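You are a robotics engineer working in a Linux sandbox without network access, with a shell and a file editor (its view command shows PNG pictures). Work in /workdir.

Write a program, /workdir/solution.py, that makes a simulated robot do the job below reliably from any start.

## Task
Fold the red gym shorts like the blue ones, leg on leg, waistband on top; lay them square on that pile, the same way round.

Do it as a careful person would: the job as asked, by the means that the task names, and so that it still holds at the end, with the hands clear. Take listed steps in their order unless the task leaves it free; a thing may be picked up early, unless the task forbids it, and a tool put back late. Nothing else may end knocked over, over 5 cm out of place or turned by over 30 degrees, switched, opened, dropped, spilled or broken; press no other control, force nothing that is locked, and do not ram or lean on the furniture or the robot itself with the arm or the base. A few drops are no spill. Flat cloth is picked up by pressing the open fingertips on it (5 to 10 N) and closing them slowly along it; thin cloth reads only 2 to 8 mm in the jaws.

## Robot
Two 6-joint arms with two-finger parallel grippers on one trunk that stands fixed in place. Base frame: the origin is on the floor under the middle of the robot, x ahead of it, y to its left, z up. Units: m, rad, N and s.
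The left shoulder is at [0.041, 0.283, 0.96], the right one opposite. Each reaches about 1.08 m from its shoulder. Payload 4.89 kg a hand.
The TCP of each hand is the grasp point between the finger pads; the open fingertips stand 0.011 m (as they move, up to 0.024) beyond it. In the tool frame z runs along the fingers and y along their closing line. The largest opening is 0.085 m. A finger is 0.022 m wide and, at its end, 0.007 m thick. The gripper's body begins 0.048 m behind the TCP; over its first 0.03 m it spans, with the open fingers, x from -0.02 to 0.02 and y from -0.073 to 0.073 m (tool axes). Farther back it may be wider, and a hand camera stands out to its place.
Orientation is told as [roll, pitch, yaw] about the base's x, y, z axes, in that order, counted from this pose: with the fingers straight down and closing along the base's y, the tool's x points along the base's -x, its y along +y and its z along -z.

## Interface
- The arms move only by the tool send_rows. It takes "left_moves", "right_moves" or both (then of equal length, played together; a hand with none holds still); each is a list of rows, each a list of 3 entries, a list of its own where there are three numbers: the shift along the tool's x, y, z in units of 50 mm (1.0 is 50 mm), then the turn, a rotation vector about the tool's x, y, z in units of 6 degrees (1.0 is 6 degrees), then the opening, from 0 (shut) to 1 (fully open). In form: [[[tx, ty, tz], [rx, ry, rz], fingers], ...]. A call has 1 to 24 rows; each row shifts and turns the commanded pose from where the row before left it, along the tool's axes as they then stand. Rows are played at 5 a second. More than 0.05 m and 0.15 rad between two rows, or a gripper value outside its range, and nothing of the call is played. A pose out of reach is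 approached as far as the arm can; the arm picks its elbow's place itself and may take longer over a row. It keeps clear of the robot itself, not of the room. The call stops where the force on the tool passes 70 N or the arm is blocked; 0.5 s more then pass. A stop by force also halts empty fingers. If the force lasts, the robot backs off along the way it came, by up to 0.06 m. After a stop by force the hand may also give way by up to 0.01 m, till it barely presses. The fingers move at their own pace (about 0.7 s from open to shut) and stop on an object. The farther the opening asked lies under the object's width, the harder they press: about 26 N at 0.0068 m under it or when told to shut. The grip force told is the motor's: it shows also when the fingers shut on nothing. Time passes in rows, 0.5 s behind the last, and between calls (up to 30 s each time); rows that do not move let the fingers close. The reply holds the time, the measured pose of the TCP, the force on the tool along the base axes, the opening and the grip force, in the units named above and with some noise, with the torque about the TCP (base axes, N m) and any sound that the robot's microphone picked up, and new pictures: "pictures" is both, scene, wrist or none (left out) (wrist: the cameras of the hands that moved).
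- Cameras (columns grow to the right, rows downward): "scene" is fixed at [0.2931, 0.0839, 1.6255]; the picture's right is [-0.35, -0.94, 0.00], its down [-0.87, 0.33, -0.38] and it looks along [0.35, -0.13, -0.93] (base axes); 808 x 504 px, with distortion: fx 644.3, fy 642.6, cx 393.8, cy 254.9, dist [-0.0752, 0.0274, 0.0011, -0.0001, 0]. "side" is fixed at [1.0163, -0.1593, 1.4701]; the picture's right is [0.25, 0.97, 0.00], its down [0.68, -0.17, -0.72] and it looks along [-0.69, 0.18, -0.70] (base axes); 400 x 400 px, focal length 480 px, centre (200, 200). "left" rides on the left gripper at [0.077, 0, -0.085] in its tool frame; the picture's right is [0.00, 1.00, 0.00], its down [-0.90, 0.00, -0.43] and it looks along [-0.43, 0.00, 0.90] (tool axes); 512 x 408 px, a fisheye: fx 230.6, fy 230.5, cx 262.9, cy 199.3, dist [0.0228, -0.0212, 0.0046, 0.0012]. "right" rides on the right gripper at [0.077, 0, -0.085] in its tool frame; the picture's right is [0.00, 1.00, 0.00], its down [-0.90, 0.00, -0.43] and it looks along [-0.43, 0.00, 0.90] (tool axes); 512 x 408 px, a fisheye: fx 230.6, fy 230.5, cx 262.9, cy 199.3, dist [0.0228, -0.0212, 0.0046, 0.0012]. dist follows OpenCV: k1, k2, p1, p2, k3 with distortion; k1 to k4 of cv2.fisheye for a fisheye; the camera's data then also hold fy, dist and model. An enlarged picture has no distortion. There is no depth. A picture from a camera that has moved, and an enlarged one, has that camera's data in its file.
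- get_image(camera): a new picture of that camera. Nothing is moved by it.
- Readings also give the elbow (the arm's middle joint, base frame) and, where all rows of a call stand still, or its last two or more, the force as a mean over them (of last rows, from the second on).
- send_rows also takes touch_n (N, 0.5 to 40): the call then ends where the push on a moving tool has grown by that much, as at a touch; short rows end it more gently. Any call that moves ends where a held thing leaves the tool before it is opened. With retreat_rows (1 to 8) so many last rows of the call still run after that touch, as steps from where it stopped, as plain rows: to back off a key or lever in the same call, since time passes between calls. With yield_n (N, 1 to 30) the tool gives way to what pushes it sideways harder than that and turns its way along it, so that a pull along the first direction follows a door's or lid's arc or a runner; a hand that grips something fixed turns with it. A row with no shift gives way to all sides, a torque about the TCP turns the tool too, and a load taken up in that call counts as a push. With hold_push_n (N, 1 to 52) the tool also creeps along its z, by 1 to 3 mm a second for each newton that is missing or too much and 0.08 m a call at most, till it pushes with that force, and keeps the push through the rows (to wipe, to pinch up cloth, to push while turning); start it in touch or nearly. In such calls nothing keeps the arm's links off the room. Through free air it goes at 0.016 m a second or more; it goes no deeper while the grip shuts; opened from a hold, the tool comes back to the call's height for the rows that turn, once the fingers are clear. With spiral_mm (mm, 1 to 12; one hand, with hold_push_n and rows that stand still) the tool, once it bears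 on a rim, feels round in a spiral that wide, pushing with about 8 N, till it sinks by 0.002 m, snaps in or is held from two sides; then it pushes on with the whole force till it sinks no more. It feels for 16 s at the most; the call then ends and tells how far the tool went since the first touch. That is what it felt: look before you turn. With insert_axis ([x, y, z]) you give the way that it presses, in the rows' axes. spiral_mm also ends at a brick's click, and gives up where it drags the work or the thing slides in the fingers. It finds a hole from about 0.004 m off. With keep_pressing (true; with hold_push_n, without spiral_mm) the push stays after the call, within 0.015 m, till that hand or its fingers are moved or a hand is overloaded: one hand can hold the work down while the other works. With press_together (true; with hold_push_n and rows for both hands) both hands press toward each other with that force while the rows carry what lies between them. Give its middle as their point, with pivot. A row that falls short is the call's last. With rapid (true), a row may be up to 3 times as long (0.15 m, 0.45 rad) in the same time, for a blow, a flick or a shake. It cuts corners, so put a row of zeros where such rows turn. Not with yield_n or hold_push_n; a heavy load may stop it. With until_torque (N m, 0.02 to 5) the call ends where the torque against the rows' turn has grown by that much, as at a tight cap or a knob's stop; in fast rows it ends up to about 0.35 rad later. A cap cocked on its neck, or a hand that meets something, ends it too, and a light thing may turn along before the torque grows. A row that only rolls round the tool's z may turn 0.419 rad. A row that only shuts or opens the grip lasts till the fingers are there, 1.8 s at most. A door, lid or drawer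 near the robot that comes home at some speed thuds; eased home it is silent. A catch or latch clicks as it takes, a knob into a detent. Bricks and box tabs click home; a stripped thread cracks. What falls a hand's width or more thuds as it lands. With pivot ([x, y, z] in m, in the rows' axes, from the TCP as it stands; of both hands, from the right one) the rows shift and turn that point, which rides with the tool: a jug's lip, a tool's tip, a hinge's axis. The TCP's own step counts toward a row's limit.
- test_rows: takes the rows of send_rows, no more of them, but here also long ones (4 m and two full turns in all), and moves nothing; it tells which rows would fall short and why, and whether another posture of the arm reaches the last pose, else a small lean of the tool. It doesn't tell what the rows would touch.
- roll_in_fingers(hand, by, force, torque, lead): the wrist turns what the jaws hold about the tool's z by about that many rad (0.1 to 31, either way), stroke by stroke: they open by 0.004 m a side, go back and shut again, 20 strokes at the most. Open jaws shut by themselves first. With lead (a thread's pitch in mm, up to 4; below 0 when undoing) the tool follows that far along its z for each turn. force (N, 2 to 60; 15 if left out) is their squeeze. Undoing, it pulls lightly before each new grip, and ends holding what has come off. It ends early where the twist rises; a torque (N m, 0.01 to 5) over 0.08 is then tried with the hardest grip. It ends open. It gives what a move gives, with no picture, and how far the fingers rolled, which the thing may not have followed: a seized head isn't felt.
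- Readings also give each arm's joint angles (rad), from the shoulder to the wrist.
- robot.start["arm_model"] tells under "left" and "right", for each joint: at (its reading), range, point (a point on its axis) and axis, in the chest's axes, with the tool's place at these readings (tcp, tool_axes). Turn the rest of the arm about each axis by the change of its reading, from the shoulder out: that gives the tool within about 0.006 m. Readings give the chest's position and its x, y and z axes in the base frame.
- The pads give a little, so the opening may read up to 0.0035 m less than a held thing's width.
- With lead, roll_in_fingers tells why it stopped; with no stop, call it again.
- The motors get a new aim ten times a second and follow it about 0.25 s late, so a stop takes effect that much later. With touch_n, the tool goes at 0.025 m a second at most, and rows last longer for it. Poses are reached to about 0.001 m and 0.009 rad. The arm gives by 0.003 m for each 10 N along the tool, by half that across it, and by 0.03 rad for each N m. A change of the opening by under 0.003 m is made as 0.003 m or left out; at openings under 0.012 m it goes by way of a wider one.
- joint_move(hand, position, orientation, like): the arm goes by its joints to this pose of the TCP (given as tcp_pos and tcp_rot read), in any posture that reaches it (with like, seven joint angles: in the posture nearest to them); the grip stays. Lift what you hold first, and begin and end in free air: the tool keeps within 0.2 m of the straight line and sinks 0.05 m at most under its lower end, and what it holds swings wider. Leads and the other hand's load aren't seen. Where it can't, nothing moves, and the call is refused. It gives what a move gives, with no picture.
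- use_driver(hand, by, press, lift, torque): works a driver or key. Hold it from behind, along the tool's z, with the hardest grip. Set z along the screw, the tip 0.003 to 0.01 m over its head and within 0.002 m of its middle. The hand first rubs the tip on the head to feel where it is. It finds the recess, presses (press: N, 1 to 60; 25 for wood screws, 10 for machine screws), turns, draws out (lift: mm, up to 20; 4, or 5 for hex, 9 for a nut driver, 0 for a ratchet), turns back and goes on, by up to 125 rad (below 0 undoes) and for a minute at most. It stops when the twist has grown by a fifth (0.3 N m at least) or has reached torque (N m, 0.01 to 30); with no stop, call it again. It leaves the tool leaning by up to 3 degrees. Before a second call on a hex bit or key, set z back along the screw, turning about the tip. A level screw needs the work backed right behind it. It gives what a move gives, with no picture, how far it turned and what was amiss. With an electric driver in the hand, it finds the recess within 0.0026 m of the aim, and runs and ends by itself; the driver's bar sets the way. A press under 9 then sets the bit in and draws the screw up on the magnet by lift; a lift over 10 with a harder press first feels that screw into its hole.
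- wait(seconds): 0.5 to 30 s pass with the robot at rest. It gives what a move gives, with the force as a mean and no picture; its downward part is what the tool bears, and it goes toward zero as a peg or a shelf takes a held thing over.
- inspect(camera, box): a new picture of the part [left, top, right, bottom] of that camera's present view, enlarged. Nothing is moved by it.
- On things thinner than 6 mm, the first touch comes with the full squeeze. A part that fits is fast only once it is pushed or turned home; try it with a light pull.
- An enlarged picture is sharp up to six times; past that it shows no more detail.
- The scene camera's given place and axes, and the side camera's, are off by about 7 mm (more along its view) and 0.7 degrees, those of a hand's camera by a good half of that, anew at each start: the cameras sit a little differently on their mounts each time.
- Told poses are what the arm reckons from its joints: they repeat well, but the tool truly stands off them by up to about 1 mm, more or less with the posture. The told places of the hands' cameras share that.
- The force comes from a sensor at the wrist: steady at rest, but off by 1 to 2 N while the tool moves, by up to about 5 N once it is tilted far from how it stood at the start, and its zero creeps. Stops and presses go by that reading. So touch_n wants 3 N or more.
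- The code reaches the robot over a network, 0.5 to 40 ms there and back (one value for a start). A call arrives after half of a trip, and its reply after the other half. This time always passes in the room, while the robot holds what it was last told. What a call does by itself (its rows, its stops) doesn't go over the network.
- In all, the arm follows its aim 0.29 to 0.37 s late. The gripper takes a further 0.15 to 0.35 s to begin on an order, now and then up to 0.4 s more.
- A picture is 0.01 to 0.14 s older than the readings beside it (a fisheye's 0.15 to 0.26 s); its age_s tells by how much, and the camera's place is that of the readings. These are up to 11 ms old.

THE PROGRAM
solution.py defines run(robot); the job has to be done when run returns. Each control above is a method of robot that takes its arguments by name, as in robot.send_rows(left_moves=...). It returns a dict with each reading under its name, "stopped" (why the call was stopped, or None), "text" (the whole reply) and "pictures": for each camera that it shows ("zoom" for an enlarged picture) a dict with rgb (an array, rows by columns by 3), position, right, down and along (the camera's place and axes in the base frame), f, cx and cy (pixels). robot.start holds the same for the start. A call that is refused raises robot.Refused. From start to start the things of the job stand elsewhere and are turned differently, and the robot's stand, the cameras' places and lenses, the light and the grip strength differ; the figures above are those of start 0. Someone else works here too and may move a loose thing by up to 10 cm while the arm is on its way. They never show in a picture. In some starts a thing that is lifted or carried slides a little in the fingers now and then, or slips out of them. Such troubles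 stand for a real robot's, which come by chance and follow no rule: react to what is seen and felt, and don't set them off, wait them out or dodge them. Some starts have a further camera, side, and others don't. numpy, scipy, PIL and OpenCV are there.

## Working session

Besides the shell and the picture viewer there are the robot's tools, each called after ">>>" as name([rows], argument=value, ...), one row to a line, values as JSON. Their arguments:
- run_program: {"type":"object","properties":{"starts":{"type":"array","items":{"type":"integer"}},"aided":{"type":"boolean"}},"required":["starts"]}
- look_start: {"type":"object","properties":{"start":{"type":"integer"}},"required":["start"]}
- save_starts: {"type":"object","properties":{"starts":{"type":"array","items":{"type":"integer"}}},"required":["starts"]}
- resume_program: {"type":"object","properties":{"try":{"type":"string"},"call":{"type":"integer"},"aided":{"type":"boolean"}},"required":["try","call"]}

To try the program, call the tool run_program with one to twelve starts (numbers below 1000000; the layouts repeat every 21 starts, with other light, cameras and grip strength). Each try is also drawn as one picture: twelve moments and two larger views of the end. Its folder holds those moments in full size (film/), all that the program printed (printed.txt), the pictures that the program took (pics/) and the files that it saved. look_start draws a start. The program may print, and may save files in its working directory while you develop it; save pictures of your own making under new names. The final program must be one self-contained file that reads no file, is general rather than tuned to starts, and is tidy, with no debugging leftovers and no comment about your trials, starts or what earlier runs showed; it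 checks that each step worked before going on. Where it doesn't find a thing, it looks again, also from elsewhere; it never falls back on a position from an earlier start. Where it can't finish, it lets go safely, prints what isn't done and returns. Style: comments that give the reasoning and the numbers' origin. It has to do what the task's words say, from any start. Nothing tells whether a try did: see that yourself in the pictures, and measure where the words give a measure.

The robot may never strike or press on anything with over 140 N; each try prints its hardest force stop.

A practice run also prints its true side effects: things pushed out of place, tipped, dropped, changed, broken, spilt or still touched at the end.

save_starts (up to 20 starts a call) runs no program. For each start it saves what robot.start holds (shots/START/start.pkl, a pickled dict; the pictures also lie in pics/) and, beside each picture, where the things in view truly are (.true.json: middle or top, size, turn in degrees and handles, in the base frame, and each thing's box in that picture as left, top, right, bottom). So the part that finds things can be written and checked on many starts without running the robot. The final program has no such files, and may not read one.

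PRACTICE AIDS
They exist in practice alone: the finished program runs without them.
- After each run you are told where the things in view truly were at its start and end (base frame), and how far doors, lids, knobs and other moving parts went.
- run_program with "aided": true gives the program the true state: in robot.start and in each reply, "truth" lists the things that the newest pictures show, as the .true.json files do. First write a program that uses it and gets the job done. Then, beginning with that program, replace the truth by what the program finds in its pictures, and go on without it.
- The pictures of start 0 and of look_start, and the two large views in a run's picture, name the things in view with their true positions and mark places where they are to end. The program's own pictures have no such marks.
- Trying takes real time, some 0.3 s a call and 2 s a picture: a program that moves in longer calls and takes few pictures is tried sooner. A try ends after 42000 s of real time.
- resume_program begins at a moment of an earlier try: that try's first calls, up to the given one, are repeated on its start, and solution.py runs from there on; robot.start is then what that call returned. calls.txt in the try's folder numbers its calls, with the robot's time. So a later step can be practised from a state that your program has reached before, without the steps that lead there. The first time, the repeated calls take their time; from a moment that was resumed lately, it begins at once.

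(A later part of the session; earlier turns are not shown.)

```bash
cd /workdir && cat src/b2_pattern.py src/b_bench.py
```

```text
# ---------------------------------------------------------------- the shorts' cut

# Measured on the flat shorts. In their own frame the middle of the waist is the origin and the legs run along -x.
WAIST, HEM, LENGTH, RISE = 0.188, 0.298, 0.462, 0.283  # half widths; lengths to the hems and to the crotch
BAND = 0.04  # the waistband's stitch line runs this far from the edge, a hem's only 0.025 m
FLAP, HIP = 0.265, 0.27  # on the blue shorts: from the waist to the cross fold, and the width there
HALF = np.array([(0, 0), (0, WAIST), (-BAND, 0.192), (-0.09, 0.22), (-0.16, 0.248), (-FLAP, HIP), (-LENGTH, HEM),
                 (-LENGTH, 0.056), (-0.305, 0.018), (-RISE, 0)])
OPEN = np.vstack([HALF, HALF[-2:0:-1] * [1, -1]])
FOLDED = np.array([(0, 0), (0, WAIST), (-BAND, 0.192), (LENGTH - 2 * FLAP, 0.208), (LENGTH - 2 * FLAP, HEM),
                   (-FLAP, HIP), (-FLAP, 0)])


class Fit:
    """A shape laid over a patch as well as it goes: its place and how far the outlines differ."""

    def __init__(self, patch, shape, guess=None):
        self.patch, self.shape = patch, shape
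        self.grid = Grid((-0.25, 0), 0.6, 0.003)
        mask = self.grid.filled(shape)
        self.depth, rim, seen = self.grid.depth(mask), resampled(shape, 0.012), patch.outline[::3]

        def gaps(place):
            return np.r_[patch.inside(placed(rim, place)), self.grid.sample(self.depth, unplaced(seen, place))]

        guesses = [guess]
        if guess is None:
            middle = self.grid.points()[mask].mean(0)
            guesses = [np.r_[patch.middle - placed(middle, (0, 0, turn)), turn] for turn in np.arange(24) * np.pi / 12]
            guesses = sorted(guesses, key=lambda place: np.abs(gaps(place)).mean())[:6]
        best = min((least_squares(gaps, place, loss="soft_l1", f_scale=0.004, x_scale=(1, 1, 4), max_nfev=25)
                    for place in guesses), key=lambda result: result.cost)
        self.place, self.mean, self.worst = best.x, np.abs(best.fun).mean(), np.abs(best.fun).max()
        self.cover = patch.area / (mask.sum() * self.grid.cell ** 2)

    def at(self, points):
        return placed(points, self.place)

    def way(self, direction):
        return placed(unit(direction), (0, 0, self.place[2]))

    def corner(self, point, outward):
        """The patch's own corner near that corner of the shape."""
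        outline = self.patch.outline
        distance = norm(outline - self.at(point))
        near = outline[distance < distance.min() + 0.05]
        return near[np.argmax(near @ self.way(outward))]

    def edge(self, point, outward):
        """Where the patch's own edge crosses the line through that point of the shape."""
        line = self.at(point) + np.arange(-0.06, 0.06, 0.001)[:, None] * self.way(outward)
        return line[np.argmin(np.abs(self.patch.inside(line)))]


def trailing_waist(patch, place):
    """The waist's corners in shorts that were laid down by two points (moving along the place's x),
    if these were the legs: then the crotch makes a notch in the edge between them. Else None."""
    own = unplaced(patch.outline, place)
    across = np.arange(own[:, 1].min(), own[:, 1].max(), 0.01)
    held = np.array([own[np.abs(own[:, 1] - y) < 0.01, 0].max() for y in across])
    notch = np.minimum(np.maximum.accumulate(held), np.maximum.accumulate(held[::-1])[::-1]) - held
    corners = [np.argmax(own @ (-1, 0.6 * side)) for side in (1, -1)]
    slope, width = np.abs(own[corners[0]] - own[corners[1]])
    # The notch is 0.03 to 0.08 m deep. The waist may hang in pleats, at less than half its width.
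    if notch[np.abs(across) < 0.1].max(initial=0) > 0.022 and 0.13 < width < 2 * WAIST + 0.03 and slope < 0.45 * width:
        return patch.outline[corners]
    return None


# ---------------------------------------------------------------- table, eyes and fingers

PINCH_OPENING = 0.04  # gathers a pleat 20 mm high, about half the length of a finger pad
HOVER = 0.14  # fingertips this far over the table clear the crumpled shorts (0.11 m high)
PILE_HEIGHT = 0.036  # the tray's floor and two folded shorts
ON_PILE = PILE_HEIGHT + 0.012  # where the outline of a third pair shows
TRAY = np.array([0.16, 0.175])  # half sizes: its rim stands out by 26 mm round the pile


class Bench:
    """Knows the table and the pile on it; looks at the cloth, pinches it, slides it and lets it go."""

    def __init__(self, robot):
        self.robot, self.body = robot, Body(robot)
        self.arm = self.body.arm
        self.lens = {hand: self._in_tool_frame(hand, robot.start["pictures"][hand]) for hand in HANDS}
        self.mount_error = {hand: np.zeros(3) for hand in HANDS}
        self.map = Grid((0.8, 0.0), (0.65, 1.4), 0.008)  # all that the arms can reach
        self.top = None  # the table's height
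        self.table = None  # on the map: how far inside the table's edge
        self.pile = None  # the place of the top blue shorts
        self.pile_seen = False  # from near
        self.side = None  # the sign of y on which they have their side seam
        self.pushed = 0.0  # how far the robot has pushed the tray along that y

    def _in_tool_frame(self, hand, camera):
        axes = self.body.axes(hand)
        lens = dict(camera, **{axis: camera[axis] @ axes for axis in ("right", "down", "along")})
        lens["position"] = (camera["position"] - self.body.reading[hand + "_tcp_pos"]) @ axes
        return lens

    def picture(self, hand):
        camera = self.robot.get_image(camera=hand)["pictures"][hand]
        return dict(camera, position=camera["position"] + self.body.axes(hand) @ self.mount_error[hand])

    # ---- room

    def on_table(self, points):
        return self.map.sample(self.table, points)

    def tray_middle(self, pushed):
        return placed((-FLAP / 2, self.side * HEM / 2 + pushed - self.pushed), self.pile)

    def off_tray(self, points, pushed=None):
        """How far outside the tray the points lie, as it stands or once it is pushed that far."""
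        middle = self.tray_middle(self.pushed if pushed is None else pushed)
        beyond = np.abs(unplaced(points, np.r_[middle, self.pile[2]])) - TRAY
        return norm(np.maximum(beyond, 0)) + np.minimum(beyond.max(-1), 0)

    def room(self, points, pushed=None):
        """How far inside the free part of the table the points lie."""
        return np.minimum(self.on_table(points), self.off_tray(points, pushed))

    def spare(self, hand, points, height=0.0, slant=0.45):
        """Room for a hand over these points: within its reach and 0.33 m clear of the trunk's axis."""
        return np.minimum(self.arm[hand].spare(points, self.top + height, slant), points[..., 0] - 0.33)

    def duet(self, left, right, height=0.0, slant=0.45, roughly=False):
        """Room for both hands over these points at once: reach to spare and, unless roughly, air
        between the arms when the wrists lean a little, apart or toward their shoulders."""
        spots, across = {"left": left, "right": right}, unit(left - right)
        reach = np.minimum(*(self.spare(hand, spots[hand], height, slant) for hand in HANDS))
        if roughly:
            return reach
        poses = {}
        for hand, arm in self.arm.items():
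            upright = np.c_[spots[hand], np.tile((self.top + height, -SIDE[hand]), (len(left), 1))]
            leans = (-0.25 * SIDE[hand] * across, 0.35 * along(arm.heading(upright)))
            poses[hand] = arm.reaching(np.vstack([np.c_[upright, lean] for lean in leans]))
        return np.minimum(reach, 2 * self.body.gap(**poses).reshape(2, -1).max(0) - AIR)

    def share(self, one, other):
        """Which hands take two points, and with how much room."""
        pairs = np.array([one, other]), np.array([other, one])
        rooms = self.duet(*pairs, slant=0.7)
        crossed = np.abs(skew_of(dict(zip(HANDS, pairs)))) > 2.3
        best = np.argmax(rooms - crossed)
        return (HANDS, HANDS[::-1])[best], rooms[best]

    def nearest_hand(self, point):
        return min(HANDS, key=lambda hand: norm(point - self.arm[hand].foot[:2]))

    # ---- moving about

    def rest(self, hand):
        return pose_at((0.42, 0.58 * SIDE[hand]), self.arm[hand].foot[2] + 0.2, 0.0)

    def resting(self):
        """The rest poses of the hands that hold nothing."""
        return {hand: self.rest(hand) for hand in HANDS if not self.body.holds(hand)}

    def clash(self, ways):
        """Whether on these ways the arms would come too near to each other, or a slanted hand's
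        knuckles or camera to the table."""
        paths = self.body.trace(ways)
        if min(self.arm[hand].balls(path[1:])[:, -3:, 2].min() for hand, path in paths.items()) < self.top + 0.027:
            return True
        left, right = (paths[hand][::2] if hand in ways else self.body.pose(hand)[None] for hand in HANDS)
        gaps = self.body.gap(left, right)
        return gaps.min() < min(AIR / 2, gaps[0] - 0.005)

    def travel(self, goals, settle=0):
        """Bring empty hands to their goals, by way of their rest if they are in each other's way.
        Tells whether they got there."""
        ways = {hand: [goal] for hand, goal in goals.items()}
        if self.clash(ways):
            aside = {hand: [pose] for hand, pose in self.resting().items()}
            if self.clash({**aside, **ways}):
                self.body.move(aside, speed=0.45)
            else:
                ways = {**aside, **ways}
            if self.clash(ways):
                return False
        self.body.move(ways, speed=0.45, settle=settle)
        return self.arrived(goals)

    def arrived(self, goals):
        return all(norm(self.body.pose(hand)[:3] - goal[:3]) < 0.025 for hand, goal in goals.items())

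    # ---- looking

    def viewpoint(self, points, hands):
        """The hand and pose that see all these points of the table from the nearest and steepest."""
        middle = (points.min(0) + points.max(0)) / 2
        spots = np.c_[points, np.full(len(points), self.top)]
        best = (np.inf, None, None)
        for hand in hands:
            heading = self.arm[hand].heading(middle)
            back, ahead, height, turn, slant = (a.reshape(-1, 1) for a in np.meshgrid(
                (0, 0.08, 0.16, 0.26, 0.45), (-0.04, 0.02, 0.08), np.arange(0.26, 0.7, 0.06),
                np.linspace(-1.5, 1.5, 7), (0, 0.2, 0.4)))
            yaw = heading + turn
            xy = middle - back * along(heading) + ahead * along(yaw[:, 0])
            poses = np.hstack([xy, self.top + height, yaw, slant * along(heading)])
            poses = poses[(self.arm[hand].slack(poses) > 0) & (poses[:, 0] > 0.35)]
            if not len(poses):
                continue
            axes = tool_axes(poses)
            tcp = poses[:, :3] - TIP * axes[:, :, 2]
            clear = project(self.lens[hand], (spots - tcp[:, None]) @ axes)[2]
            eye = tcp + axes @ self.lens[hand]["position"] - [*middle, self.top]
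            now = self.body.pose(hand)
            cost = 20 * (1 - clear.mean(1)) + eye[:, 2] + norm(eye[:, :2]) / eye[:, 2]
            cost += 0.1 * norm(poses[:, :3] - now[:3]) + 0.02 * np.abs(poses[:, 3] - now[3])
            other = self.body.pose(OTHER[hand]) if self.body.holds(OTHER[hand]) else self.rest(OTHER[hand])
            cost += 200 * np.maximum(AIR + 0.03 - self.body.gap(**{hand: poses, OTHER[hand]: other}), 0)
            if cost.min() < best[0]:
                best = (cost.min(), hand, poses[np.argmin(cost)])
        return best[1:]

    def view(self, points, margin, height=0.004):
        """A top view, by an empty hand's camera, of these points and a margin round them."""
        ring = (np.reshape(points, (-1, 1, 2)) + margin * along(np.arange(8) * np.pi / 4)).reshape(-1, 2)
        ring = resampled(cv2.convexHull(ring.astype(np.float32))[:, 0].astype(float), 0.05)
        empty = self.resting()
        hand, pose = self.viewpoint(ring, empty)
        if hand is None:
            raise Setback("no hand's camera can get to that part of the table")
        self.body.opening.update(dict.fromkeys(empty, FULL_OPENING))
        # Two still rows and the call's own 0.5 s cover the arm's lag (0.37 s) and the picture's age (0.26 s).
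        self.travel({**empty, hand: pose}, settle=2)
        grid = Grid((ring.min(0) + ring.max(0)) / 2, np.ptp(ring, axis=0) / 2 + 0.15, 0.002)
        return TopView(self.picture(hand), grid, self.top + height)

    def find(self, colour, points, margin=0.05, height=0.004):
        """The patch of that colour expected round these points; looks again until it is seen whole."""
        for _ in range(4):
            view = self.view(points, margin, height)
            patch = Patch(view, colour(view) & (self.on_table(view.grid.points()) > -0.06))
            if patch.area > 0.015 and patch.whole:
                break
            points, margin = (patch.outline, 0.1) if patch.area > 0.015 else (points, margin + 0.2)
        if patch.area < 0.015:  # a third of what the shorts cover in a tight heap
            raise Failed(f"the {colour.__name__} shorts are not to be seen on the table")
        return patch

    def calibrate(self, hand, target):
        """Find how far a hand's camera is off. It looks at the shorts twice from one spot, turned half
        round: its error turns with it, whatever the shape of what it sees."""
        arm, grid = self.arm[hand], Grid(target, 0.35, 0.002)
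        eye = target + min(arm.spare(target, self.top + 0.36, 0.0) - 0.08, 0) * along(arm.heading(target))
        self.body.opening[hand] = FULL_OPENING
        for _ in range(3):
            views, turns = [], []
            for yaw in arm.heading(eye) + np.array([-0.5, 0.5]) * np.pi:
                pose = pose_at(eye + self.lens[hand]["position"][0] * along(yaw), self.top + 0.36, yaw)
                if not self.travel({**self.resting(), hand: pose}, settle=2):
                    return
                views.append(TopView(self.picture(hand), grid, self.top + 0.02))
                turns.append(self.body.axes(hand)[:2, :2])
            both = grid.depth(views[0].clear & views[1].clear)
            first, second = (Patch(view, view.red()) for view in views)
            rim = first.outline[grid.sample(both, first.outline) > 0.03] if min(first.area, second.area) > 0.005 else []
            if len(rim) < 60:
                return
            fit = least_squares(lambda shift: second.inside(rim + shift), (0.001, 0.001), loss="soft_l1", f_scale=0.002)
            print("calibrate", hand, fit.x, np.abs(fit.fun).mean(), len(rim))  # DEV
            self.mount_error[hand][:2] += np.linalg.solve(turns[0] - turns[1], fit.x)
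            if norm(fit.x) < 0.004:  # repeated until the two views agree, in case the shorts were moved meanwhile
                return

    def survey(self):
        """Find the table, its height, the pile and the red shorts; returns the shorts' patch."""
        for ahead, aside, slant in ((0.56, 0.3, 0.2), (0.75, 0.35, 0.4), (0.5, 0.6, 0.1)):
            height = self.arm["left"].foot[2] + 0.35  # as high as upright fingers get
            self.body.move({hand: [pose_at((ahead, aside * SIDE[hand]), height, 0.0, (slant, 0.0))]
                            for hand in HANDS}, speed=0.45, settle=2)
            cameras = [self.picture(hand) for hand in HANDS]
            views = [TopView(camera, self.map, height - 0.55) for camera in cameras]
            heaps = [Patch(view, view.red()) for view in views]
            if min(heap.area for heap in heaps) > 0.015:
                break
        else:
            raise Failed("the red shorts are not to be seen")
        # The two sight lines to the heap cross a little above the table; a touch then gives its height.
        rays = [np.r_[heap.middle, view.height] - view.eye for heap, view in zip(heaps, views)]
        lengths = np.linalg.lstsq(np.stack([rays[0], -rays[1]], 1), views[1].eye - views[0].eye, rcond=None)[0]
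        self.top = (views[0].eye + lengths[0] * rays[0])[2] - 0.02
        self.feel_table(self.chart(cameras))
        return self.chart(cameras)

    def chart(self, cameras):
        """Map the table top and the pile on it; returns the red patch."""
        views = [TopView(camera, self.map, self.top) for camera in cameras]
        seen = views[0].clear | views[1].clear

        def agreed(masks):
            """What both cameras put at the same place lies at the table's height."""
            return seen & np.all([mask | ~view.clear for mask, view in zip(masks, views)], 0)

        heap = Patch(views[0], agreed([view.red() for view in views]))
        tops = []
        for view in views:
            beside = view.clear & ~view.red() & (heap.depth < -0.02) & (heap.depth > -0.1)
            hue, light = view.yellowness(), view.rgb[..., 0]
            wood = (hue > 0.6 * np.median(hue[beside])) & (light > 0.6 * np.median(light[beside]))
            tops.append(wood | view.red())
        wood = Patch(views[0], ndimage.binary_opening(agreed(tops), iterations=3))
        self.table = self.map.depth(self.map.filled(cv2.convexHull(wood.outline.astype(np.float32))[:, 0]))
        pile = Patch(views[0], agreed([view.blue() for view in views]) & (self.table > -0.1))
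        if pile.area < 0.015:
            pile = self.find(TopView.blue, wood.outline)
        self.fit_pile(pile)
        return heap

    def fit_pile(self, patch):
        fits = {side: Fit(patch, FOLDED * [1, side]) for side in (1, -1)}
        self.side = min(fits, key=lambda side: fits[side].mean)
        self.pile = fits[self.side].place
        print("pile", self.side, self.pile.round(3), [round(f.mean, 4) for f in fits.values()])  # DEV

    def look_at_pile(self):
        """Measure the pile's place anew, unless the red shorts hide part of it."""
        patch = self.find(TopView.blue, placed(FOLDED * [1, self.side], self.pile), 0.06, PILE_HEIGHT)
        if not self.pile_seen or (patch.view.red() & (patch.depth > -0.008)).sum() < 30:
            self.fit_pile(patch)
            self.pile_seen = True

    def feel_table(self, heap):
        hand, points = self.nearest_hand(heap.middle), self.map.points()
        clearance = np.minimum.reduce([self.room(points), -heap.depth, self.spare(hand, points, slant=0.0) + 0.05])
        spot = points.reshape(-1, 2)[np.argmax(np.minimum(clearance, 0.12) - 0.05 * norm(points - heap.middle))]
        yaw = self.arm[hand].heading(spot)
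        self.body.opening[hand] = PINCH_OPENING
        self.travel({hand: pose_at(spot, self.top + HOVER, yaw)})
        self.body.move({hand: [pose_at(spot, self.top + 0.04, yaw)]})
        if not self.body.move({hand: [pose_at(spot, self.top - 0.07, yaw)]}, touch_n=5):
            raise Failed("the table is not where it was seen")
        self.top = self.body.pose(hand)[2] + shorter(PINCH_OPENING)
        self.lift([hand])

    # ---- touching

    def push_plan(self, start, end):
        """The hand, its opening and its poses (before the rim, at the end, drawn back) that slide the
        tray's middle from start to end. Both open fingertips push, so that it goes straight; where the
        hand has to tilt so that one would miss the 12 mm rim, they are shut and the camera is turned up."""
        way, rim = unit(end - start), unit(left_of(end - start))
        points = start + (np.r_[-0.035, norm(end - start) - [0, 0.02]] - TRAY[1] - 0.011)[:, None] * way  # half a finger
        hand = max(HANDS, key=lambda hand: self.spare(hand, points).min())
        arm, short = self.arm[hand], -self.spare(hand, points, slant=0.0).min()
        nearer = np.clip(short, 0, 0.02) * np.sign(rim @ (arm.foot[:2] - start)) * rim
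        yaw = self.body.wound(hand, points[0], angle_of(way), np.pi)
        poses = np.array([pose_at(point + nearer, self.top + 0.004 - shorter(FULL_OPENING), yaw) for point in points])
        for _ in range(8):  # a slant about the closing line adds reach and keeps the fingertips level
            outward = np.sign((poses[:, :2] - arm.foot[:2]) @ way)[:, None] * way
            poses += (arm.slack(poses) < 0)[:, None] * np.c_[np.tile((0, 0, 0.0005, 0), (3, 1)), 0.05 * outward]
        if arm.slack(poses).min() > -0.012:
            return hand, FULL_OPENING, poses
        yaw = self.body.wound(hand, points[0], arm.heading(points[0]) + np.pi)
        return hand, 0.0, arm.reaching([pose_at(point, self.top + 0.009, yaw) for point in points])

    def can_push(self, start, end):
        """Pushed at one point, the tray swerves more and more, so that will do only for a short way."""
        _, opening, poses = self.push_plan(start, end)
        return opening > 0 or (norm(end - start) < 0.11 and norm(poses[:, 4:]).max() < 0.8)

    def push_tray(self, pushed):
        """Slide the tray sideways until it is that far from where it stood."""
        body, start, end = self.body, self.tray_middle(self.pushed), self.tray_middle(pushed)
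        hand, opening, (first, last, clear) = self.push_plan(start, end)
        body.opening[hand] = opening
        stopped = (not self.travel({hand: raised(first, HOVER)})
                   or body.move({hand: [raised(first, PILE_HEIGHT + 0.01)]})
                   or body.move({hand: [first]}, touch_n=12))
        if not stopped:
            stopped = body.move({hand: [last, clear]}, speed=0.12)
            self.pile, self.pushed = self.pile + np.r_[end - start, 0], pushed
        self.lift([hand])
        if stopped:
            raise Setback("the tray could not be pushed")

    def stance(self, points, closing, turn=None):
        """Poses with both fingertips on the table at these points, closing as nearly along these
        angles as reach and the other arm allow. The tips stay level only if a hand slants about its
        closing line. Each wrist keeps room to roll by its turn afterwards."""
        body, choices, costs = self.body, {}, {}
        for hand, point in points.items():
            skew, slant = (a.ravel() for a in np.meshgrid(np.linspace(-1.5, 1.5, 31), np.linspace(-0.6, 0.8, 29)))
            lead = turn[hand] / 2 if turn else 0.0
            yaw = body.wound(hand, point, closing[hand] + np.pi / 2 + skew + lead, np.pi) - lead
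            z = self.top + 0.011 * np.abs(np.sin(slant))  # a slanted finger stands on its edge
            choices[hand] = np.c_[np.tile(point, (len(z), 1)), z, yaw, slant[:, None] * along(yaw)]
            costs[hand] = 2 * skew ** 2 + slant ** 2 + 1e5 * lack(self.arm[hand].slack(choices[hand]), 0.005)
            costs[hand] += np.abs(yaw - self.arm[hand].swivel(point)) > 2.8
        poses = {hand: body.pose(hand) for hand in HANDS if body.holds(hand)}
        for weight in (0, 30, 100, 300, 1000, 10000):  # rising, so that both hands give way alike
            for hand in points:
                cost = costs[hand]
                if weight and len(poses) == 2 and body.gap(**poses) < AIR:
                    cost = cost + weight * lack(body.gap(**{**poses, hand: choices[hand]}), AIR + 0.005)
                    poses[hand] = choices[hand][np.argmin(cost)]
                poses.setdefault(hand, choices[hand][np.argmin(cost)])
        return {hand: poses[hand] for hand in points}

    def pinch(self, poses, opening, force):
        """Press the open fingertips on the cloth and shut them. A hand that got less than a full
        layer (1.3 mm) lets go again. Tells whether all hold it."""
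        body = self.body
        body.opening.update(dict.fromkeys(poses, opening))
        if not self.travel({**self.resting(), **{hand: raised(pose, HOVER) for hand, pose in poses.items()}}):
            return False
        by_tray = [hand for hand, pose in poses.items() if self.off_tray(pose[:2]) < opening / 2 + 0.01]
        down = {hand: [raised(pose, PILE_HEIGHT + 0.02 if hand in by_tray else 0.008)] for hand, pose in poses.items()}
        if not body.move(down, speed=0.18):
            for hand in by_tray:
                body.move({hand: [poses[hand]]}, touch_n=4)
            rows = {hand: body.still(hand, 4) for hand in poses}
            body.opening.update(dict.fromkeys(poses, 0.0))
            body.send({hand: rows[hand] + body.still(hand, 1) for hand in poses}, hold_push_n=force)
        missed = [hand for hand in poses if not body.holds(hand) or body.width(hand) < 0.0013]
        if missed:
            self.let_go(missed)
        return not missed

    def rub(self, paths, force):
        """Draw both hands' fingertips over the table along these poses, pressing with that force. The
        fingers stay apart, lest they catch the cloth. Tells whether the arms could do it."""
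        body = self.body
        paths = body.parted(**{hand: raised(np.array(path), 0.008) for hand, path in paths.items()})
        body.opening.update(dict.fromkeys(HANDS, 0.025))
        if not self.travel({hand: raised(path[0], HOVER) for hand, path in paths.items()}) or self.clash(paths):
            return False
        stopped = (body.move({hand: path[:1] for hand, path in paths.items()}, speed=0.18)
                   or body.move({hand: path[1:] for hand, path in paths.items()}, speed=0.11, pause=3, hold_push_n=force))
        self.lift(HANDS)
        return not stopped

    def lift(self, hands):
        """Raise empty hands clear of the cloth: first along their fingers, which would else turn up
        what still lies on them. Leaving the cloth may end the call, so there is a second go."""
        for _ in range(2):
            ways = {}
            for hand in hands:
                pose = self.body.pose(hand)
                pose[:3] -= 0.05 * finger_axis(1.2 * pose[4:])
                ways[hand] = [pose, raised(pose, max(self.top + HOVER - pose[2], 0.005))]
            if not self.body.move(ways):
                return

    def let_go(self, hands, opening=PINCH_OPENING):
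        self.body.grip(hands, opening)
        self.lift(hands)
```

```bash
cd /workdir && cat dev/rec.py dev/res.py dev/e7.py dev/ed.py build.sh buildr.sh dev/ev.sh dev/lg.sh dev/sheet.py; ls runs/020_start23 runs/020_start23/pics | head -50; cat runs/020_start23/log.txt | head -40
```

```text
# ======== dev recorder (not part of the final program)
import os, pickle, sys, time, traceback
class Rec:
    def __init__(s, robot):
        s.r=robot; s.start=robot.start; s.Refused=robot.Refused; s.n=0; s.t0=time.time(); s.T=None; s.all={}
        os.makedirs('my',exist_ok=True); s.note(robot.start)
        pickle.dump(robot.start,open('my/start.pkl','wb'))
    def note(s,o):
        for t in o.get('truth',[]) or []:
            if t['name'].startswith('red'): s.T=t
    def __getattr__(s,name):
        def f(**k):
            s.n+=1
            o=getattr(s.r,name)(**k); s.note(o)
            st='>'.join(x.name for x in traceback.extract_stack()[:-1] if x.filename.endswith('solution.py') and x.name not in('run','send','move','main','<listcomp>'))
            opt={a:b for a,b in k.items() if not a.endswith('_moves')}
            if name=='send_rows':
                hs=[h for h in HANDS if h+'_moves' in k]
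                print(f"#{s.n} t={o['t']} w={time.time()-s.t0:.0f} {st} n={len(k[hs[0]+'_moves'])} {opt or ''}",*[f"{h[0]}{np.round(o[h+'_tcp_pos'],3).tolist()} F{o[h+'_contact_force']} M{o.get(h+'_moment')} w{o[h+'_grip_width']}" for h in hs],('STOP '+o['stopped'][:110]) if o['stopped'] else '')
                extra=[l for l in o['text'].split('\n') if not l.startswith(('t:','left_','right_','chest','left joints','right joints','stopped'))]
                if extra: print('    EXTRA',extra)
            else: print(f"#{s.n} {name} {st} {opt}")
            if o.get('pictures'):
                pickle.dump(dict(pictures=o['pictures'],truth=o.get('truth'),stack=st),open(f'my/{s.n:03d}.pkl','wb'))
            if name=='send_rows' and o.get('truth') and s.T: print('    TRUE',s.T['own_corners'],s.T['neck'],s.T['lies_open'],s.T['top_z'])
            sys.stdout.flush()
            return o
        return f
def run(robot):
    keep=sys.stdout; sys.stdout=open('log.txt','w')
    try: main(Rec(robot))
    except Exception: traceback.print_exc(file=sys.stdout); print('CRASH',traceback.format_exc()[-300:],file=keep)
    finally: sys.stdout.flush(); sys.stdout=keep
START=int(os.getcwd().split('start')[-1].split('_')[0]) if 'start' in os.getcwd() else 0

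def resumed(robot,folder,call,held=HANDS):
    """A Job as it stood after that call of an earlier run."""
    now=robot.start;d=f'/workdir/runs/{folder}'
    robot.start=pickle.load(open(d+'/my/start.pkl','rb'));j=Job(robot);j.body.reading=now
    B=pickle.load(open(d+'/my/bench.pkl','rb'));b=j.bench
    b.mount_error,b.top,b.table,b.side,b.pile_seen=B['mount'],B['top'],B['table'],-1,True
    piles=[]
    for l in open(d+'/log.txt'):
        if l.startswith('#') and int(l[1:].split()[0])>call: break
        if l.startswith('spread plan'): j.place=np.array(l.split('[')[1].split(']')[0].split(),float)
        if l.startswith('pile'): piles.append(np.array(l.split('[')[1].split(']')[0].split(),float))
    b.pile=piles[-1];j.aside=b.pushed=unplaced(piles[-1][:2],piles[1])[1]
    for h in held: j.body.opening[h]=0.0
    return j
def true_pts(robot,place):
    v=np.array(robot.T['own_corners']+[robot.T['neck']]);return np.c_[unplaced(v[:,:2],place),v[:,2]-0.75]
cm=lambda a:(np.array(a)*100).round().astype(int).tolist()

FAKE='fk' in os.getcwd()
PATIENCE=260 if FAKE else 430
def main(robot):
    j=Job(robot)
    try: j.do()
    except Failed as e: print('FAILED',e)
    j.tidy_up()
    pickle.dump(dict(mount=j.bench.mount_error,pile=j.bench.pile,top=j.bench.top,table=j.bench.table),open('my/bench.pkl','wb'))
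def sub(path,old,new):
    s=open(path).read(); assert s.count(old)==1,(path,s.count(old),old[:60]); open(path,'w').write(s.replace(old,new))
def between(path,a,b,new):
    s=open(path).read(); i=s.index(a); j=s.index(b,i) if b else len(s); open(path,'w').write(s[:i]+new+s[j:])
A,P,B,C=('/workdir/src/'+n for n in ('a_base.py','b2_pattern.py','b_bench.py','c_open.py'))
#!/bin/sh
cat src/a_base.py src/b2_pattern.py src/b_bench.py src/c_open.py dev/rec.py dev/$1.py > solution.py
#!/bin/sh
cat src/a_base.py src/b2_pattern.py src/b_bench.py src/c_open.py dev/rec.py dev/res.py dev/$1.py > solution.py
#!/bin/sh
# ev.sh run starts... : events only
r=$(printf %03d $1); shift
for s in "$@"; do echo "== $s"; grep -v 'TRUE\|^calibrate\|^pile\|^spread plan\|^flipped\|EXTRA' /workdir/runs/${r}_start$s/log.txt | awk '/^#/{ if(/STOP/ && !/touch_n/) print; next} {print}' | sed 's/ w=[0-9]*//; s/ M\[[^]]*\]//g; s/, /,/g; s/array//g; s/  */ /g; s/Going back a step/BACK/' | cut -c1-260 | awk '/^STEP/{printf "\n%s",$0; next} /^seen/{sub(/\[[^]]*\] /,"")} {printf " | %s",$0}'; echo; done
#!/bin/sh
# lg.sh run start : compact log
grep -v "TRUE\|EXTRA ..stops so" /workdir/runs/$(printf %03d $1)_start$2/log.txt | sed 's/ w=[0-9]*//; s/ M\[[^]]*\]//g; s/, /,/g; s/{.rapid.: True}//' | sed 's/do>step>//; s/>find>view//; s/{.camera.: //' | cut -c1-${3:-210}
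# sheet.py out size half run:start[:indices] ...   top views of the recorded pictures, true corners marked
import os,sys,glob,pickle
exec(open('/workdir/src/a_base.py').read())
out,S,half=sys.argv[1],int(sys.argv[2]),float(sys.argv[3]);cols=int(sys.argv[4])
rows=[]
for a in sys.argv[5:]:
    a=a.split(':');fs=sorted(glob.glob(f'/workdir/runs/{int(a[0]):03d}_start{a[1]}/my/[0-9]*.pkl'))
    if len(a)>2:
        if a[2].startswith('#'): fs=[f for f in fs if str(int(f[-7:-4])) in a[2][1:].split(',')]
        elif a[2][0].isalpha(): fs=[f for f in fs if a[2] in pickle.load(open(f,'rb'))['stack']]
        else: fs=eval('fs['+a[2].replace('..',':')+']')
    ims=[]
    for f in fs if isinstance(fs,list) else [fs]:
        d=pickle.load(open(f,'rb'));cam=list(d['pictures'].values())[0]
        if list(d['pictures'])[0] not in HANDS:
            if 'ALL' in os.environ:
                im=cam['rgb'][...,::-1];k=S/max(im.shape);im=cv2.resize(im,None,fx=k,fy=k,interpolation=cv2.INTER_AREA);im=np.pad(im,((0,S-im.shape[0]),(0,S-im.shape[1]),(0,0)))
                cv2.putText(im,a[1]+'#'+f[-7:-4],(4,14),0,0.45,(255,255,255),1);ims.append(im)
            continue
        T=[t for t in d['truth'] or [] if t['name'].startswith('red')]
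        v=TopView(cam,Grid((0.8,0),(0.65,1.2),0.01),0.754);p=Patch(v,v.red())
        c=T[0]['centre'][:2] if T else (p.middle if p.area else cam['position'][:2])
        g=Grid(c,half,2*half/S);v=TopView(cam,g,0.754)
        im=v.rgb.astype(np.uint8)[::-1,::-1,::-1].copy()
        if T:
            for k,q in enumerate(T[0]['own_corners']+[T[0]['neck']]):
                q=np.array(q);e=cam['position'];q=e+(q-e)*(e[2]-0.754)/max(e[2]-q[2],0.01)
                ij=(S-1-(q[:2]-g.corner)/g.cell).round().astype(int)
                cv2.circle(im,(int(ij[1]),int(ij[0])),3,[(0,255,0),(0,160,0),(255,255,0),(255,0,0),(255,255,255)][k],1)
        cv2.putText(im,a[1]+'#'+f[-7:-4],(4,14),0,0.45,(255,255,255),2);cv2.putText(im,a[1]+'#'+f[-7:-4],(4,14),0,0.45,(0,0,0),1);ims.append(im)
    rows.append(ims)
if cols: al=sum(rows,[]);rows=[al[i:i+cols] for i in range(0,len(al),cols)]
rows=[np.hstack(r) for r in rows if r];W=max(r.shape[1] for r in rows)
cv2.imwrite(out,np.vstack([np.pad(r,((0,0),(0,W-r.shape[1]),(0,0))) for r in rows]))
runs/020_start23:
calls.txt
film
film.png
log.txt
my
pics
printed.txt
solution.py

runs/020_start23/pics:
100_scene.json
100_scene.png
103_scene.json
103_scene.png
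106_scene.json
106_scene.png
109_scene.json
109_scene.png
112_scene.json
112_scene.png
115_scene.json
115_scene.png
118_scene.json
118_scene.png
121_scene.json
121_scene.png
124_scene.json
124_scene.png
127_scene.json
127_scene.png
#1 t=181.9 w=15 carry>play n=6  l[0.521, 0.777, 1.264] F[-1.0, -3.4, -0.9] M[-0.14, -0.04, -0.04] w0.0036 r[0.44, 0.15, 1.264] F[0.8, 3.5, -1.1] M[0.14, 0.0, 0.01] w0.0036 
    TRUE [[0.513, 0.789, 1.242], [0.418, 0.15, 1.23], [0.51, 0.339, 0.873], [0.53, 0.584, 0.88]] [0.426, 0.464, 0.89] 0.22 1.27
#2 t=186.5 w=57 <lambda>>carry>play n=18  l[0.948, 0.72, 0.811] F[-1.1, -2.8, -0.4] M[-0.06, -0.03, -0.04] w0.0036 r[0.86, 0.092, 0.809] F[0.2, 3.4, 0.0] M[-0.06, 0.06, 0.04] w0.0036 
    TRUE [[0.941, 0.735, 0.786], [0.843, 0.096, 0.773], [0.657, 0.322, 0.751], [0.639, 0.559, 0.751]] [0.595, 0.432, 0.779] 0.6 0.814
RES old hang [5, 3, -5] [37, 36, 35] laid [24, 28, 31] y [-12, 11, -2] z [0, 0, 3] 0.6 4.6
#3 get_image  {'camera': 'scene'}
#4 t=191.2 w=103 carry>play n=20  l[0.519, 0.776, 1.152] F[-0.2, -3.0, -0.9] M[-0.15, 0.06, -0.02] w0.0036 r[0.438, 0.153, 1.153] F[1.4, 3.9, -1.3] M[0.08, 0.07, 0.02] w0.0036 
    TRUE [[0.51, 0.79, 1.13], [0.416, 0.153, 1.119], [0.492, 0.34, 0.76], [0.538, 0.579, 0.769]] [0.416, 0.463, 0.779] 0.21 1.159
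#5 t=195.1 w=138 <lambda>>carry>play n=16  l[0.947, 0.722, 0.809] F[-1.0, -3.0, 0.4] M[-0.07, 0.0, -0.04] w0.0036 r[0.861, 0.093, 0.807] F[-0.4, 2.7, 0.5] M[0.07, -0.02, 0.07] w0.0036 
    TRUE [[0.94, 0.737, 0.785], [0.843, 0.096, 0.772], [0.556, 0.3, 0.754], [0.613, 0.592, 0.754]] [0.581, 0.455, 0.758] 0.64 0.812
RES sweep hang [3, 4, -6] [37, 36, 35] laid [33, 32, 33] y [-15, 14, 0] z [0, 0, 1] 0.64 3.9
#6 get_image  {'camera': 'scene'}
#7 t=199.6 w=187 carry>play n=19  l[0.56, 0.77, 1.202] F[-0.1, -3.8, -0.4] M[-0.02, 0.09, -0.04] w0.0036 r[0.478, 0.148, 1.202] F[1.2, 4.2, -1.0] M[0.03, 0.06, 0.01] w0.0036 
    TRUE [[0.551, 0.785, 1.18], [0.456, 0.148, 1.168], [0.502, 0.34, 0.801], [0.545, 0.579, 0.816]] [0.428, 0.462, 0.835] 0.2 1.208
#8 t=201.6 w=210 <lambda>>rows>play n=5 {'rapid': True} l[0.945, 0.72, 0.809] F[-0.6, -2.3, -0.3] M[-0.07, -0.01, -0.03] w0.0036 r[0.862, 0.092, 0.809] F[0.8, 2.5, 0.4] M[0.05, 0.11, 0.06] w0.0036 
    TRUE [[0.939, 0.735, 0.787], [0.844, 0.095, 0.773], [0.567, 0.306, 0.753], [0.629, 0.588, 0.752]] [0.592, 0.453, 0.755] 0.62 0.814
RES fast hang [0, 1, -9] [38, 36, 34] laid [32, 30, 32] y [-15, 14, 0] z [0, 0, 1] 0.62 2.0
#9 get_image  {'camera': 'scene'}
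#10 t=206.0 w=249 carry>play n=18  l[0.763, 0.742, 1.263] F[-0.6, -4.1, -1.7] M[-0.03, 0.01, -0.04] w0.0036 r[0.679, 0.113, 1.261] F[1.7, 3.4, -1.3] M[0.04, 0.19, 0.04] w0.0036 
    TRUE [[0.759, 0.757, 1.241], [0.665, 0.121, 1.224], [0.716, 0.315, 0.864], [0.757, 0.554, 0.88]] [0.639, 0.436, 0.898] 0.21 1.265
#11 t=208.8 w=276 <lambda>>rows>play n=8 {'rapid': True} l[0.946, 0.72, 0.81] F[-0.8, -3.5, 0.2] M[0.07, -0.02, -0.03] w0.0036 r[0.863, 0.094, 0.809] F[0.3, 2.9, 0.4] M[-0.01, 0.08, 0.04] w0.0036 
    TRUE [[0.94, 0.736, 0.788], [0.846, 0.098, 0.773], [0.554, 0.299, 0.756], [0.63, 0.608, 0.754]] [0.588, 0.47, 0.754] 0.64 0.814
RES fling1 hang [0, 1, -9] [38, 36, 34] laid [34, 30, 32] y [-15, 16, 2] z [1, 0, 0] 0.64 2.8
#12 get_image  {'camera': 'scene'}
#13 t=213.5 w=316 carry>play n=20  l[0.858, 0.726, 1.26] F[-0.2, -3.6, -1.5] M[-0.08, 0.04, -0.08] w0.0036 r[0.777, 0.099, 1.26] F[2.1, 2.4, -1.7] M[0.13, 0.21, 0.12] w0.0032 
    TRUE [[0.858, 0.743, 1.24], [0.77, 0.11, 1.222], [0.855, 0.292, 0.861], [0.925, 0.531, 0.889]] [0.796, 0.424, 0.886] 0.24 1.262
#14 t=215.9 w=337 <lambda>>rows>play n=8 {'rapid': True} l[0.948, 0.719, 0.807] F[-0.2, -2.3, 0.2] M[-0.12, 0.1, -0.05] w0.0036 r[0.861, 0.091, 0.81] F[0.7, 2.5, 0.1] M[0.04, 0.09, 0.04] w0.0032 
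    TRUE [[0.946, 0.74, 0.78], [0.844, 0.096, 0.773], [0.555, 0.299, 0.755], [0.634, 0.615, 0.756]] [0.591, 0.473, 0.753] 0.65 0.815
RES fling2 hang [4, 8, -3] [38, 35, 35] laid [33, 30, 32] y [-15, 17, 2] z [1, 1, 0] 0.65 2.4
#15 get_image  {'camera': 'scene'}
#16 t=220.7 w=379 carry>play n=20  l[0.518, 0.777, 1.261] F[-0.2, -4.2, -1.0] M[-0.03, 0.07, -0.05] w0.0036 r[0.437, 0.152, 1.26] F[1.4, 3.4, -1.0] M[0.18, 0.08, -0.02] w0.0032 
    TRUE [[0.51, 0.793, 1.238], [0.416, 0.155, 1.224], [0.473, 0.341, 0.855], [0.531, 0.581, 0.876]] [0.413, 0.462, 0.889] 0.22 1.265
#17 t=224.9 w=422 <lambda>>carry>play n=18  l[0.945, 0.722, 0.81] F[-0.7, -2.6, 0.4] M[-0.05, 0.03, -0.02] w0.0036 r[0.862, 0.094, 0.809] F[0.0, 2.8, -0.1] M[0.02, 0.04, 0.03] w0.0032 
    TRUE [[0.938, 0.736, 0.787], [0.844, 0.1, 0.772], [0.561, 0.337, 0.752], [0.63, 0.56, 0.751]] [0.589, 0.453, 0.792] 0.62 0.814
RES old hang [1, 4, -7] [38, 36, 35] laid [33, 29, 32] y [-12, 11, 0] z [0, 0, 4] 0.62 4.2
#18 get_image  {'camera': 'scene'}
#19 t=229.7 w=475 carry>play n=20  l[0.519, 0.776, 1.152] F[-0.2, -3.5, -1.0] M[-0.12, 0.07, -0.02] w0.0036 r[0.438, 0.153, 1.152] F[1.5, 4.3, -1.1] M[0.04, 0.11, 0.0] w0.0032 
    TRUE [[0.511, 0.791, 1.129], [0.416, 0.155, 1.117], [0.477, 0.341, 0.745], [0.527, 0.58, 0.767]] [0.406, 0.463, 0.781] 0.21 1.158
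#20 t=233.6 w=513 <lambda>>carry>play n=16  l[0.947, 0.721, 0.809] F[-0.3, -3.2, -0.1] M[-0.04, 0.12, -0.05] w0.0036 r[0.862, 0.092, 0.81] F[0.7, 3.3, 0.2] M[0.01, 0.14, 0.05] w0.0032 
    TRUE [[0.94, 0.735, 0.786], [0.845, 0.097, 0.773], [0.546, 0.3, 0.756], [0.607, 0.604, 0.76]] [0.582, 0.457, 0.762] 0.65 0.815
```

```bash
cd /workdir && cat dev/mont.py; python3 - <<'E'
import cv2,glob,numpy as np
fs=sorted(glob.glob('runs/020_start23/pics/1*_scene.png'))
ims=[cv2.resize(cv2.imread(f)[0:420,0:330],None,fx=1,fy=1) for f in fs]
cv2.imwrite('/tmp/a.png',np.vstack([np.hstack(ims[:5]),np.hstack(ims[5:10])]))
E
```

```text
import sys,cv2,numpy as np
# mont.py out H cols files...
out,H,cols=sys.argv[1],int(sys.argv[2]),int(sys.argv[3])
ims=[]
for f in sys.argv[4:]:
    im=cv2.imread(f);im=cv2.resize(im,(int(im.shape[1]*H/im.shape[0]),H),interpolation=cv2.INTER_AREA)
    cv2.putText(im,f.split('/')[-1][:-4],(4,16),0,0.5,(0,255,0),1);ims.append(im)
rows=[np.hstack(ims[i:i+cols]) for i in range(0,len(ims),cols)]
W=max(r.shape[1] for r in rows)
cv2.imwrite(out,np.vstack([np.pad(r,((0,0),(0,W-r.shape[1]),(0,0))) for r in rows]))
```

View /tmp/a.png

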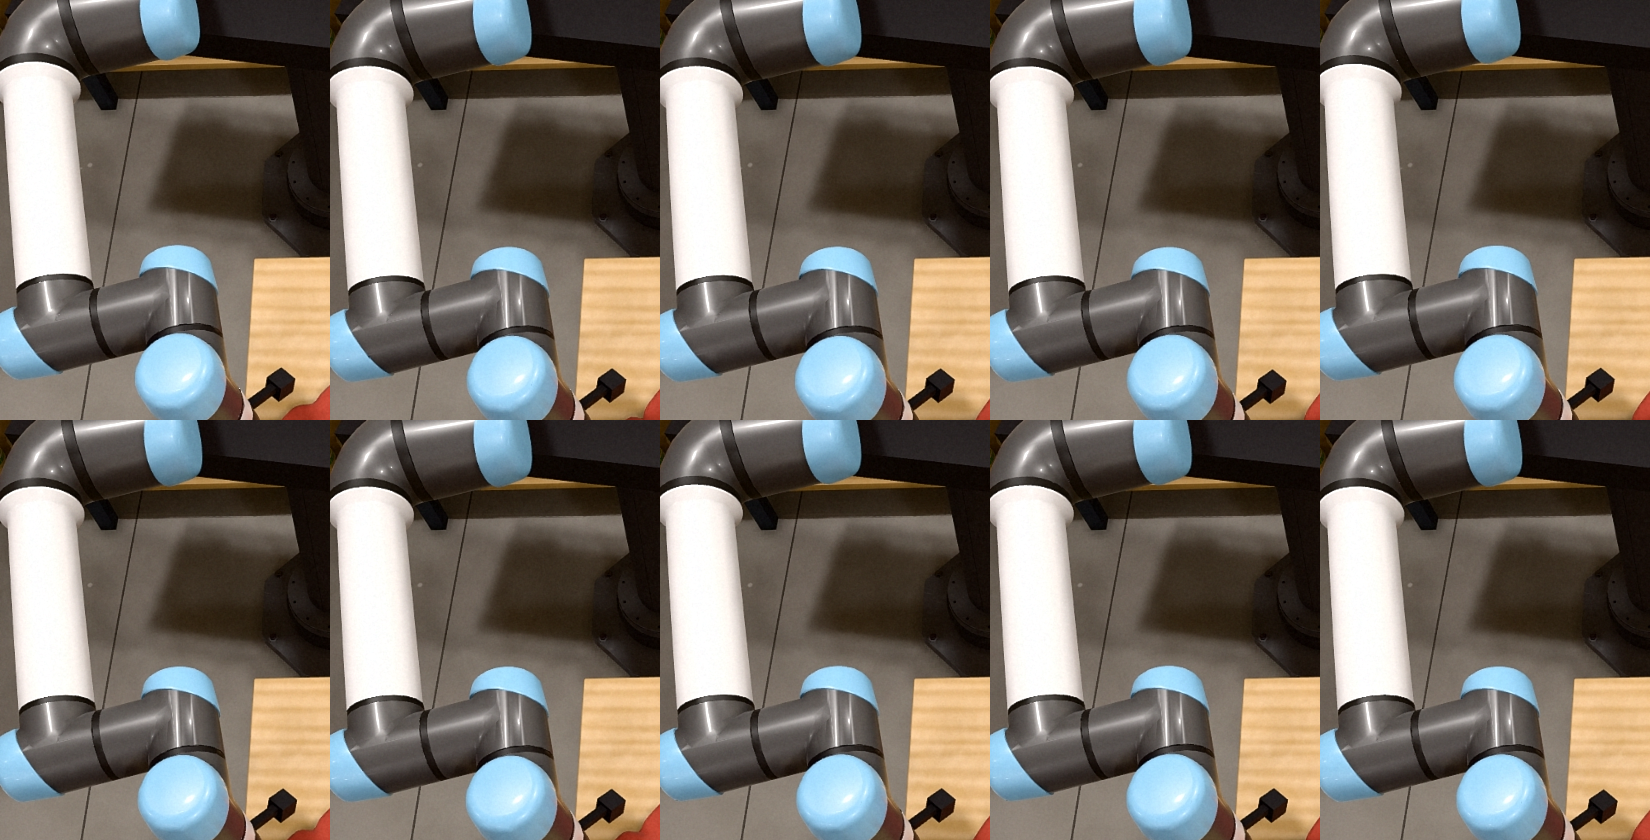

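```bash
cd /workdir && python3 - <<'E'
import cv2,glob,numpy as np
fs=sorted(glob.glob('runs/020_start23/pics/1*_scene.png'))
im=cv2.imread(fs[0]).astype(float);b,g,r=np.moveaxis(im,-1,0)
m=(r-2*g+b>0.3*r+5)&(r>1.5*b);m=cv2.erode(m.astype(np.uint8),np.ones((5,5)))
ys,xs=np.nonzero(m);print(im.shape,xs.min(),xs.max(),ys.min(),ys.max())
ims=[cv2.imread(f)[max(ys.min()-20,0):ys.max()+20,max(xs.min()-30,0):xs.max()+50] for f in fs]
k=330/ims[0].shape[1];ims=[cv2.resize(i,None,fx=k,fy=k,interpolation=cv2.INTER_AREA) for i in ims]
cv2.imwrite('/tmp/a.png',np.vstack([np.hstack(ims[:5]),np.hstack(ims[5:10])]))
E
```

```text
(504, 808, 3) 235 687 313 503
```

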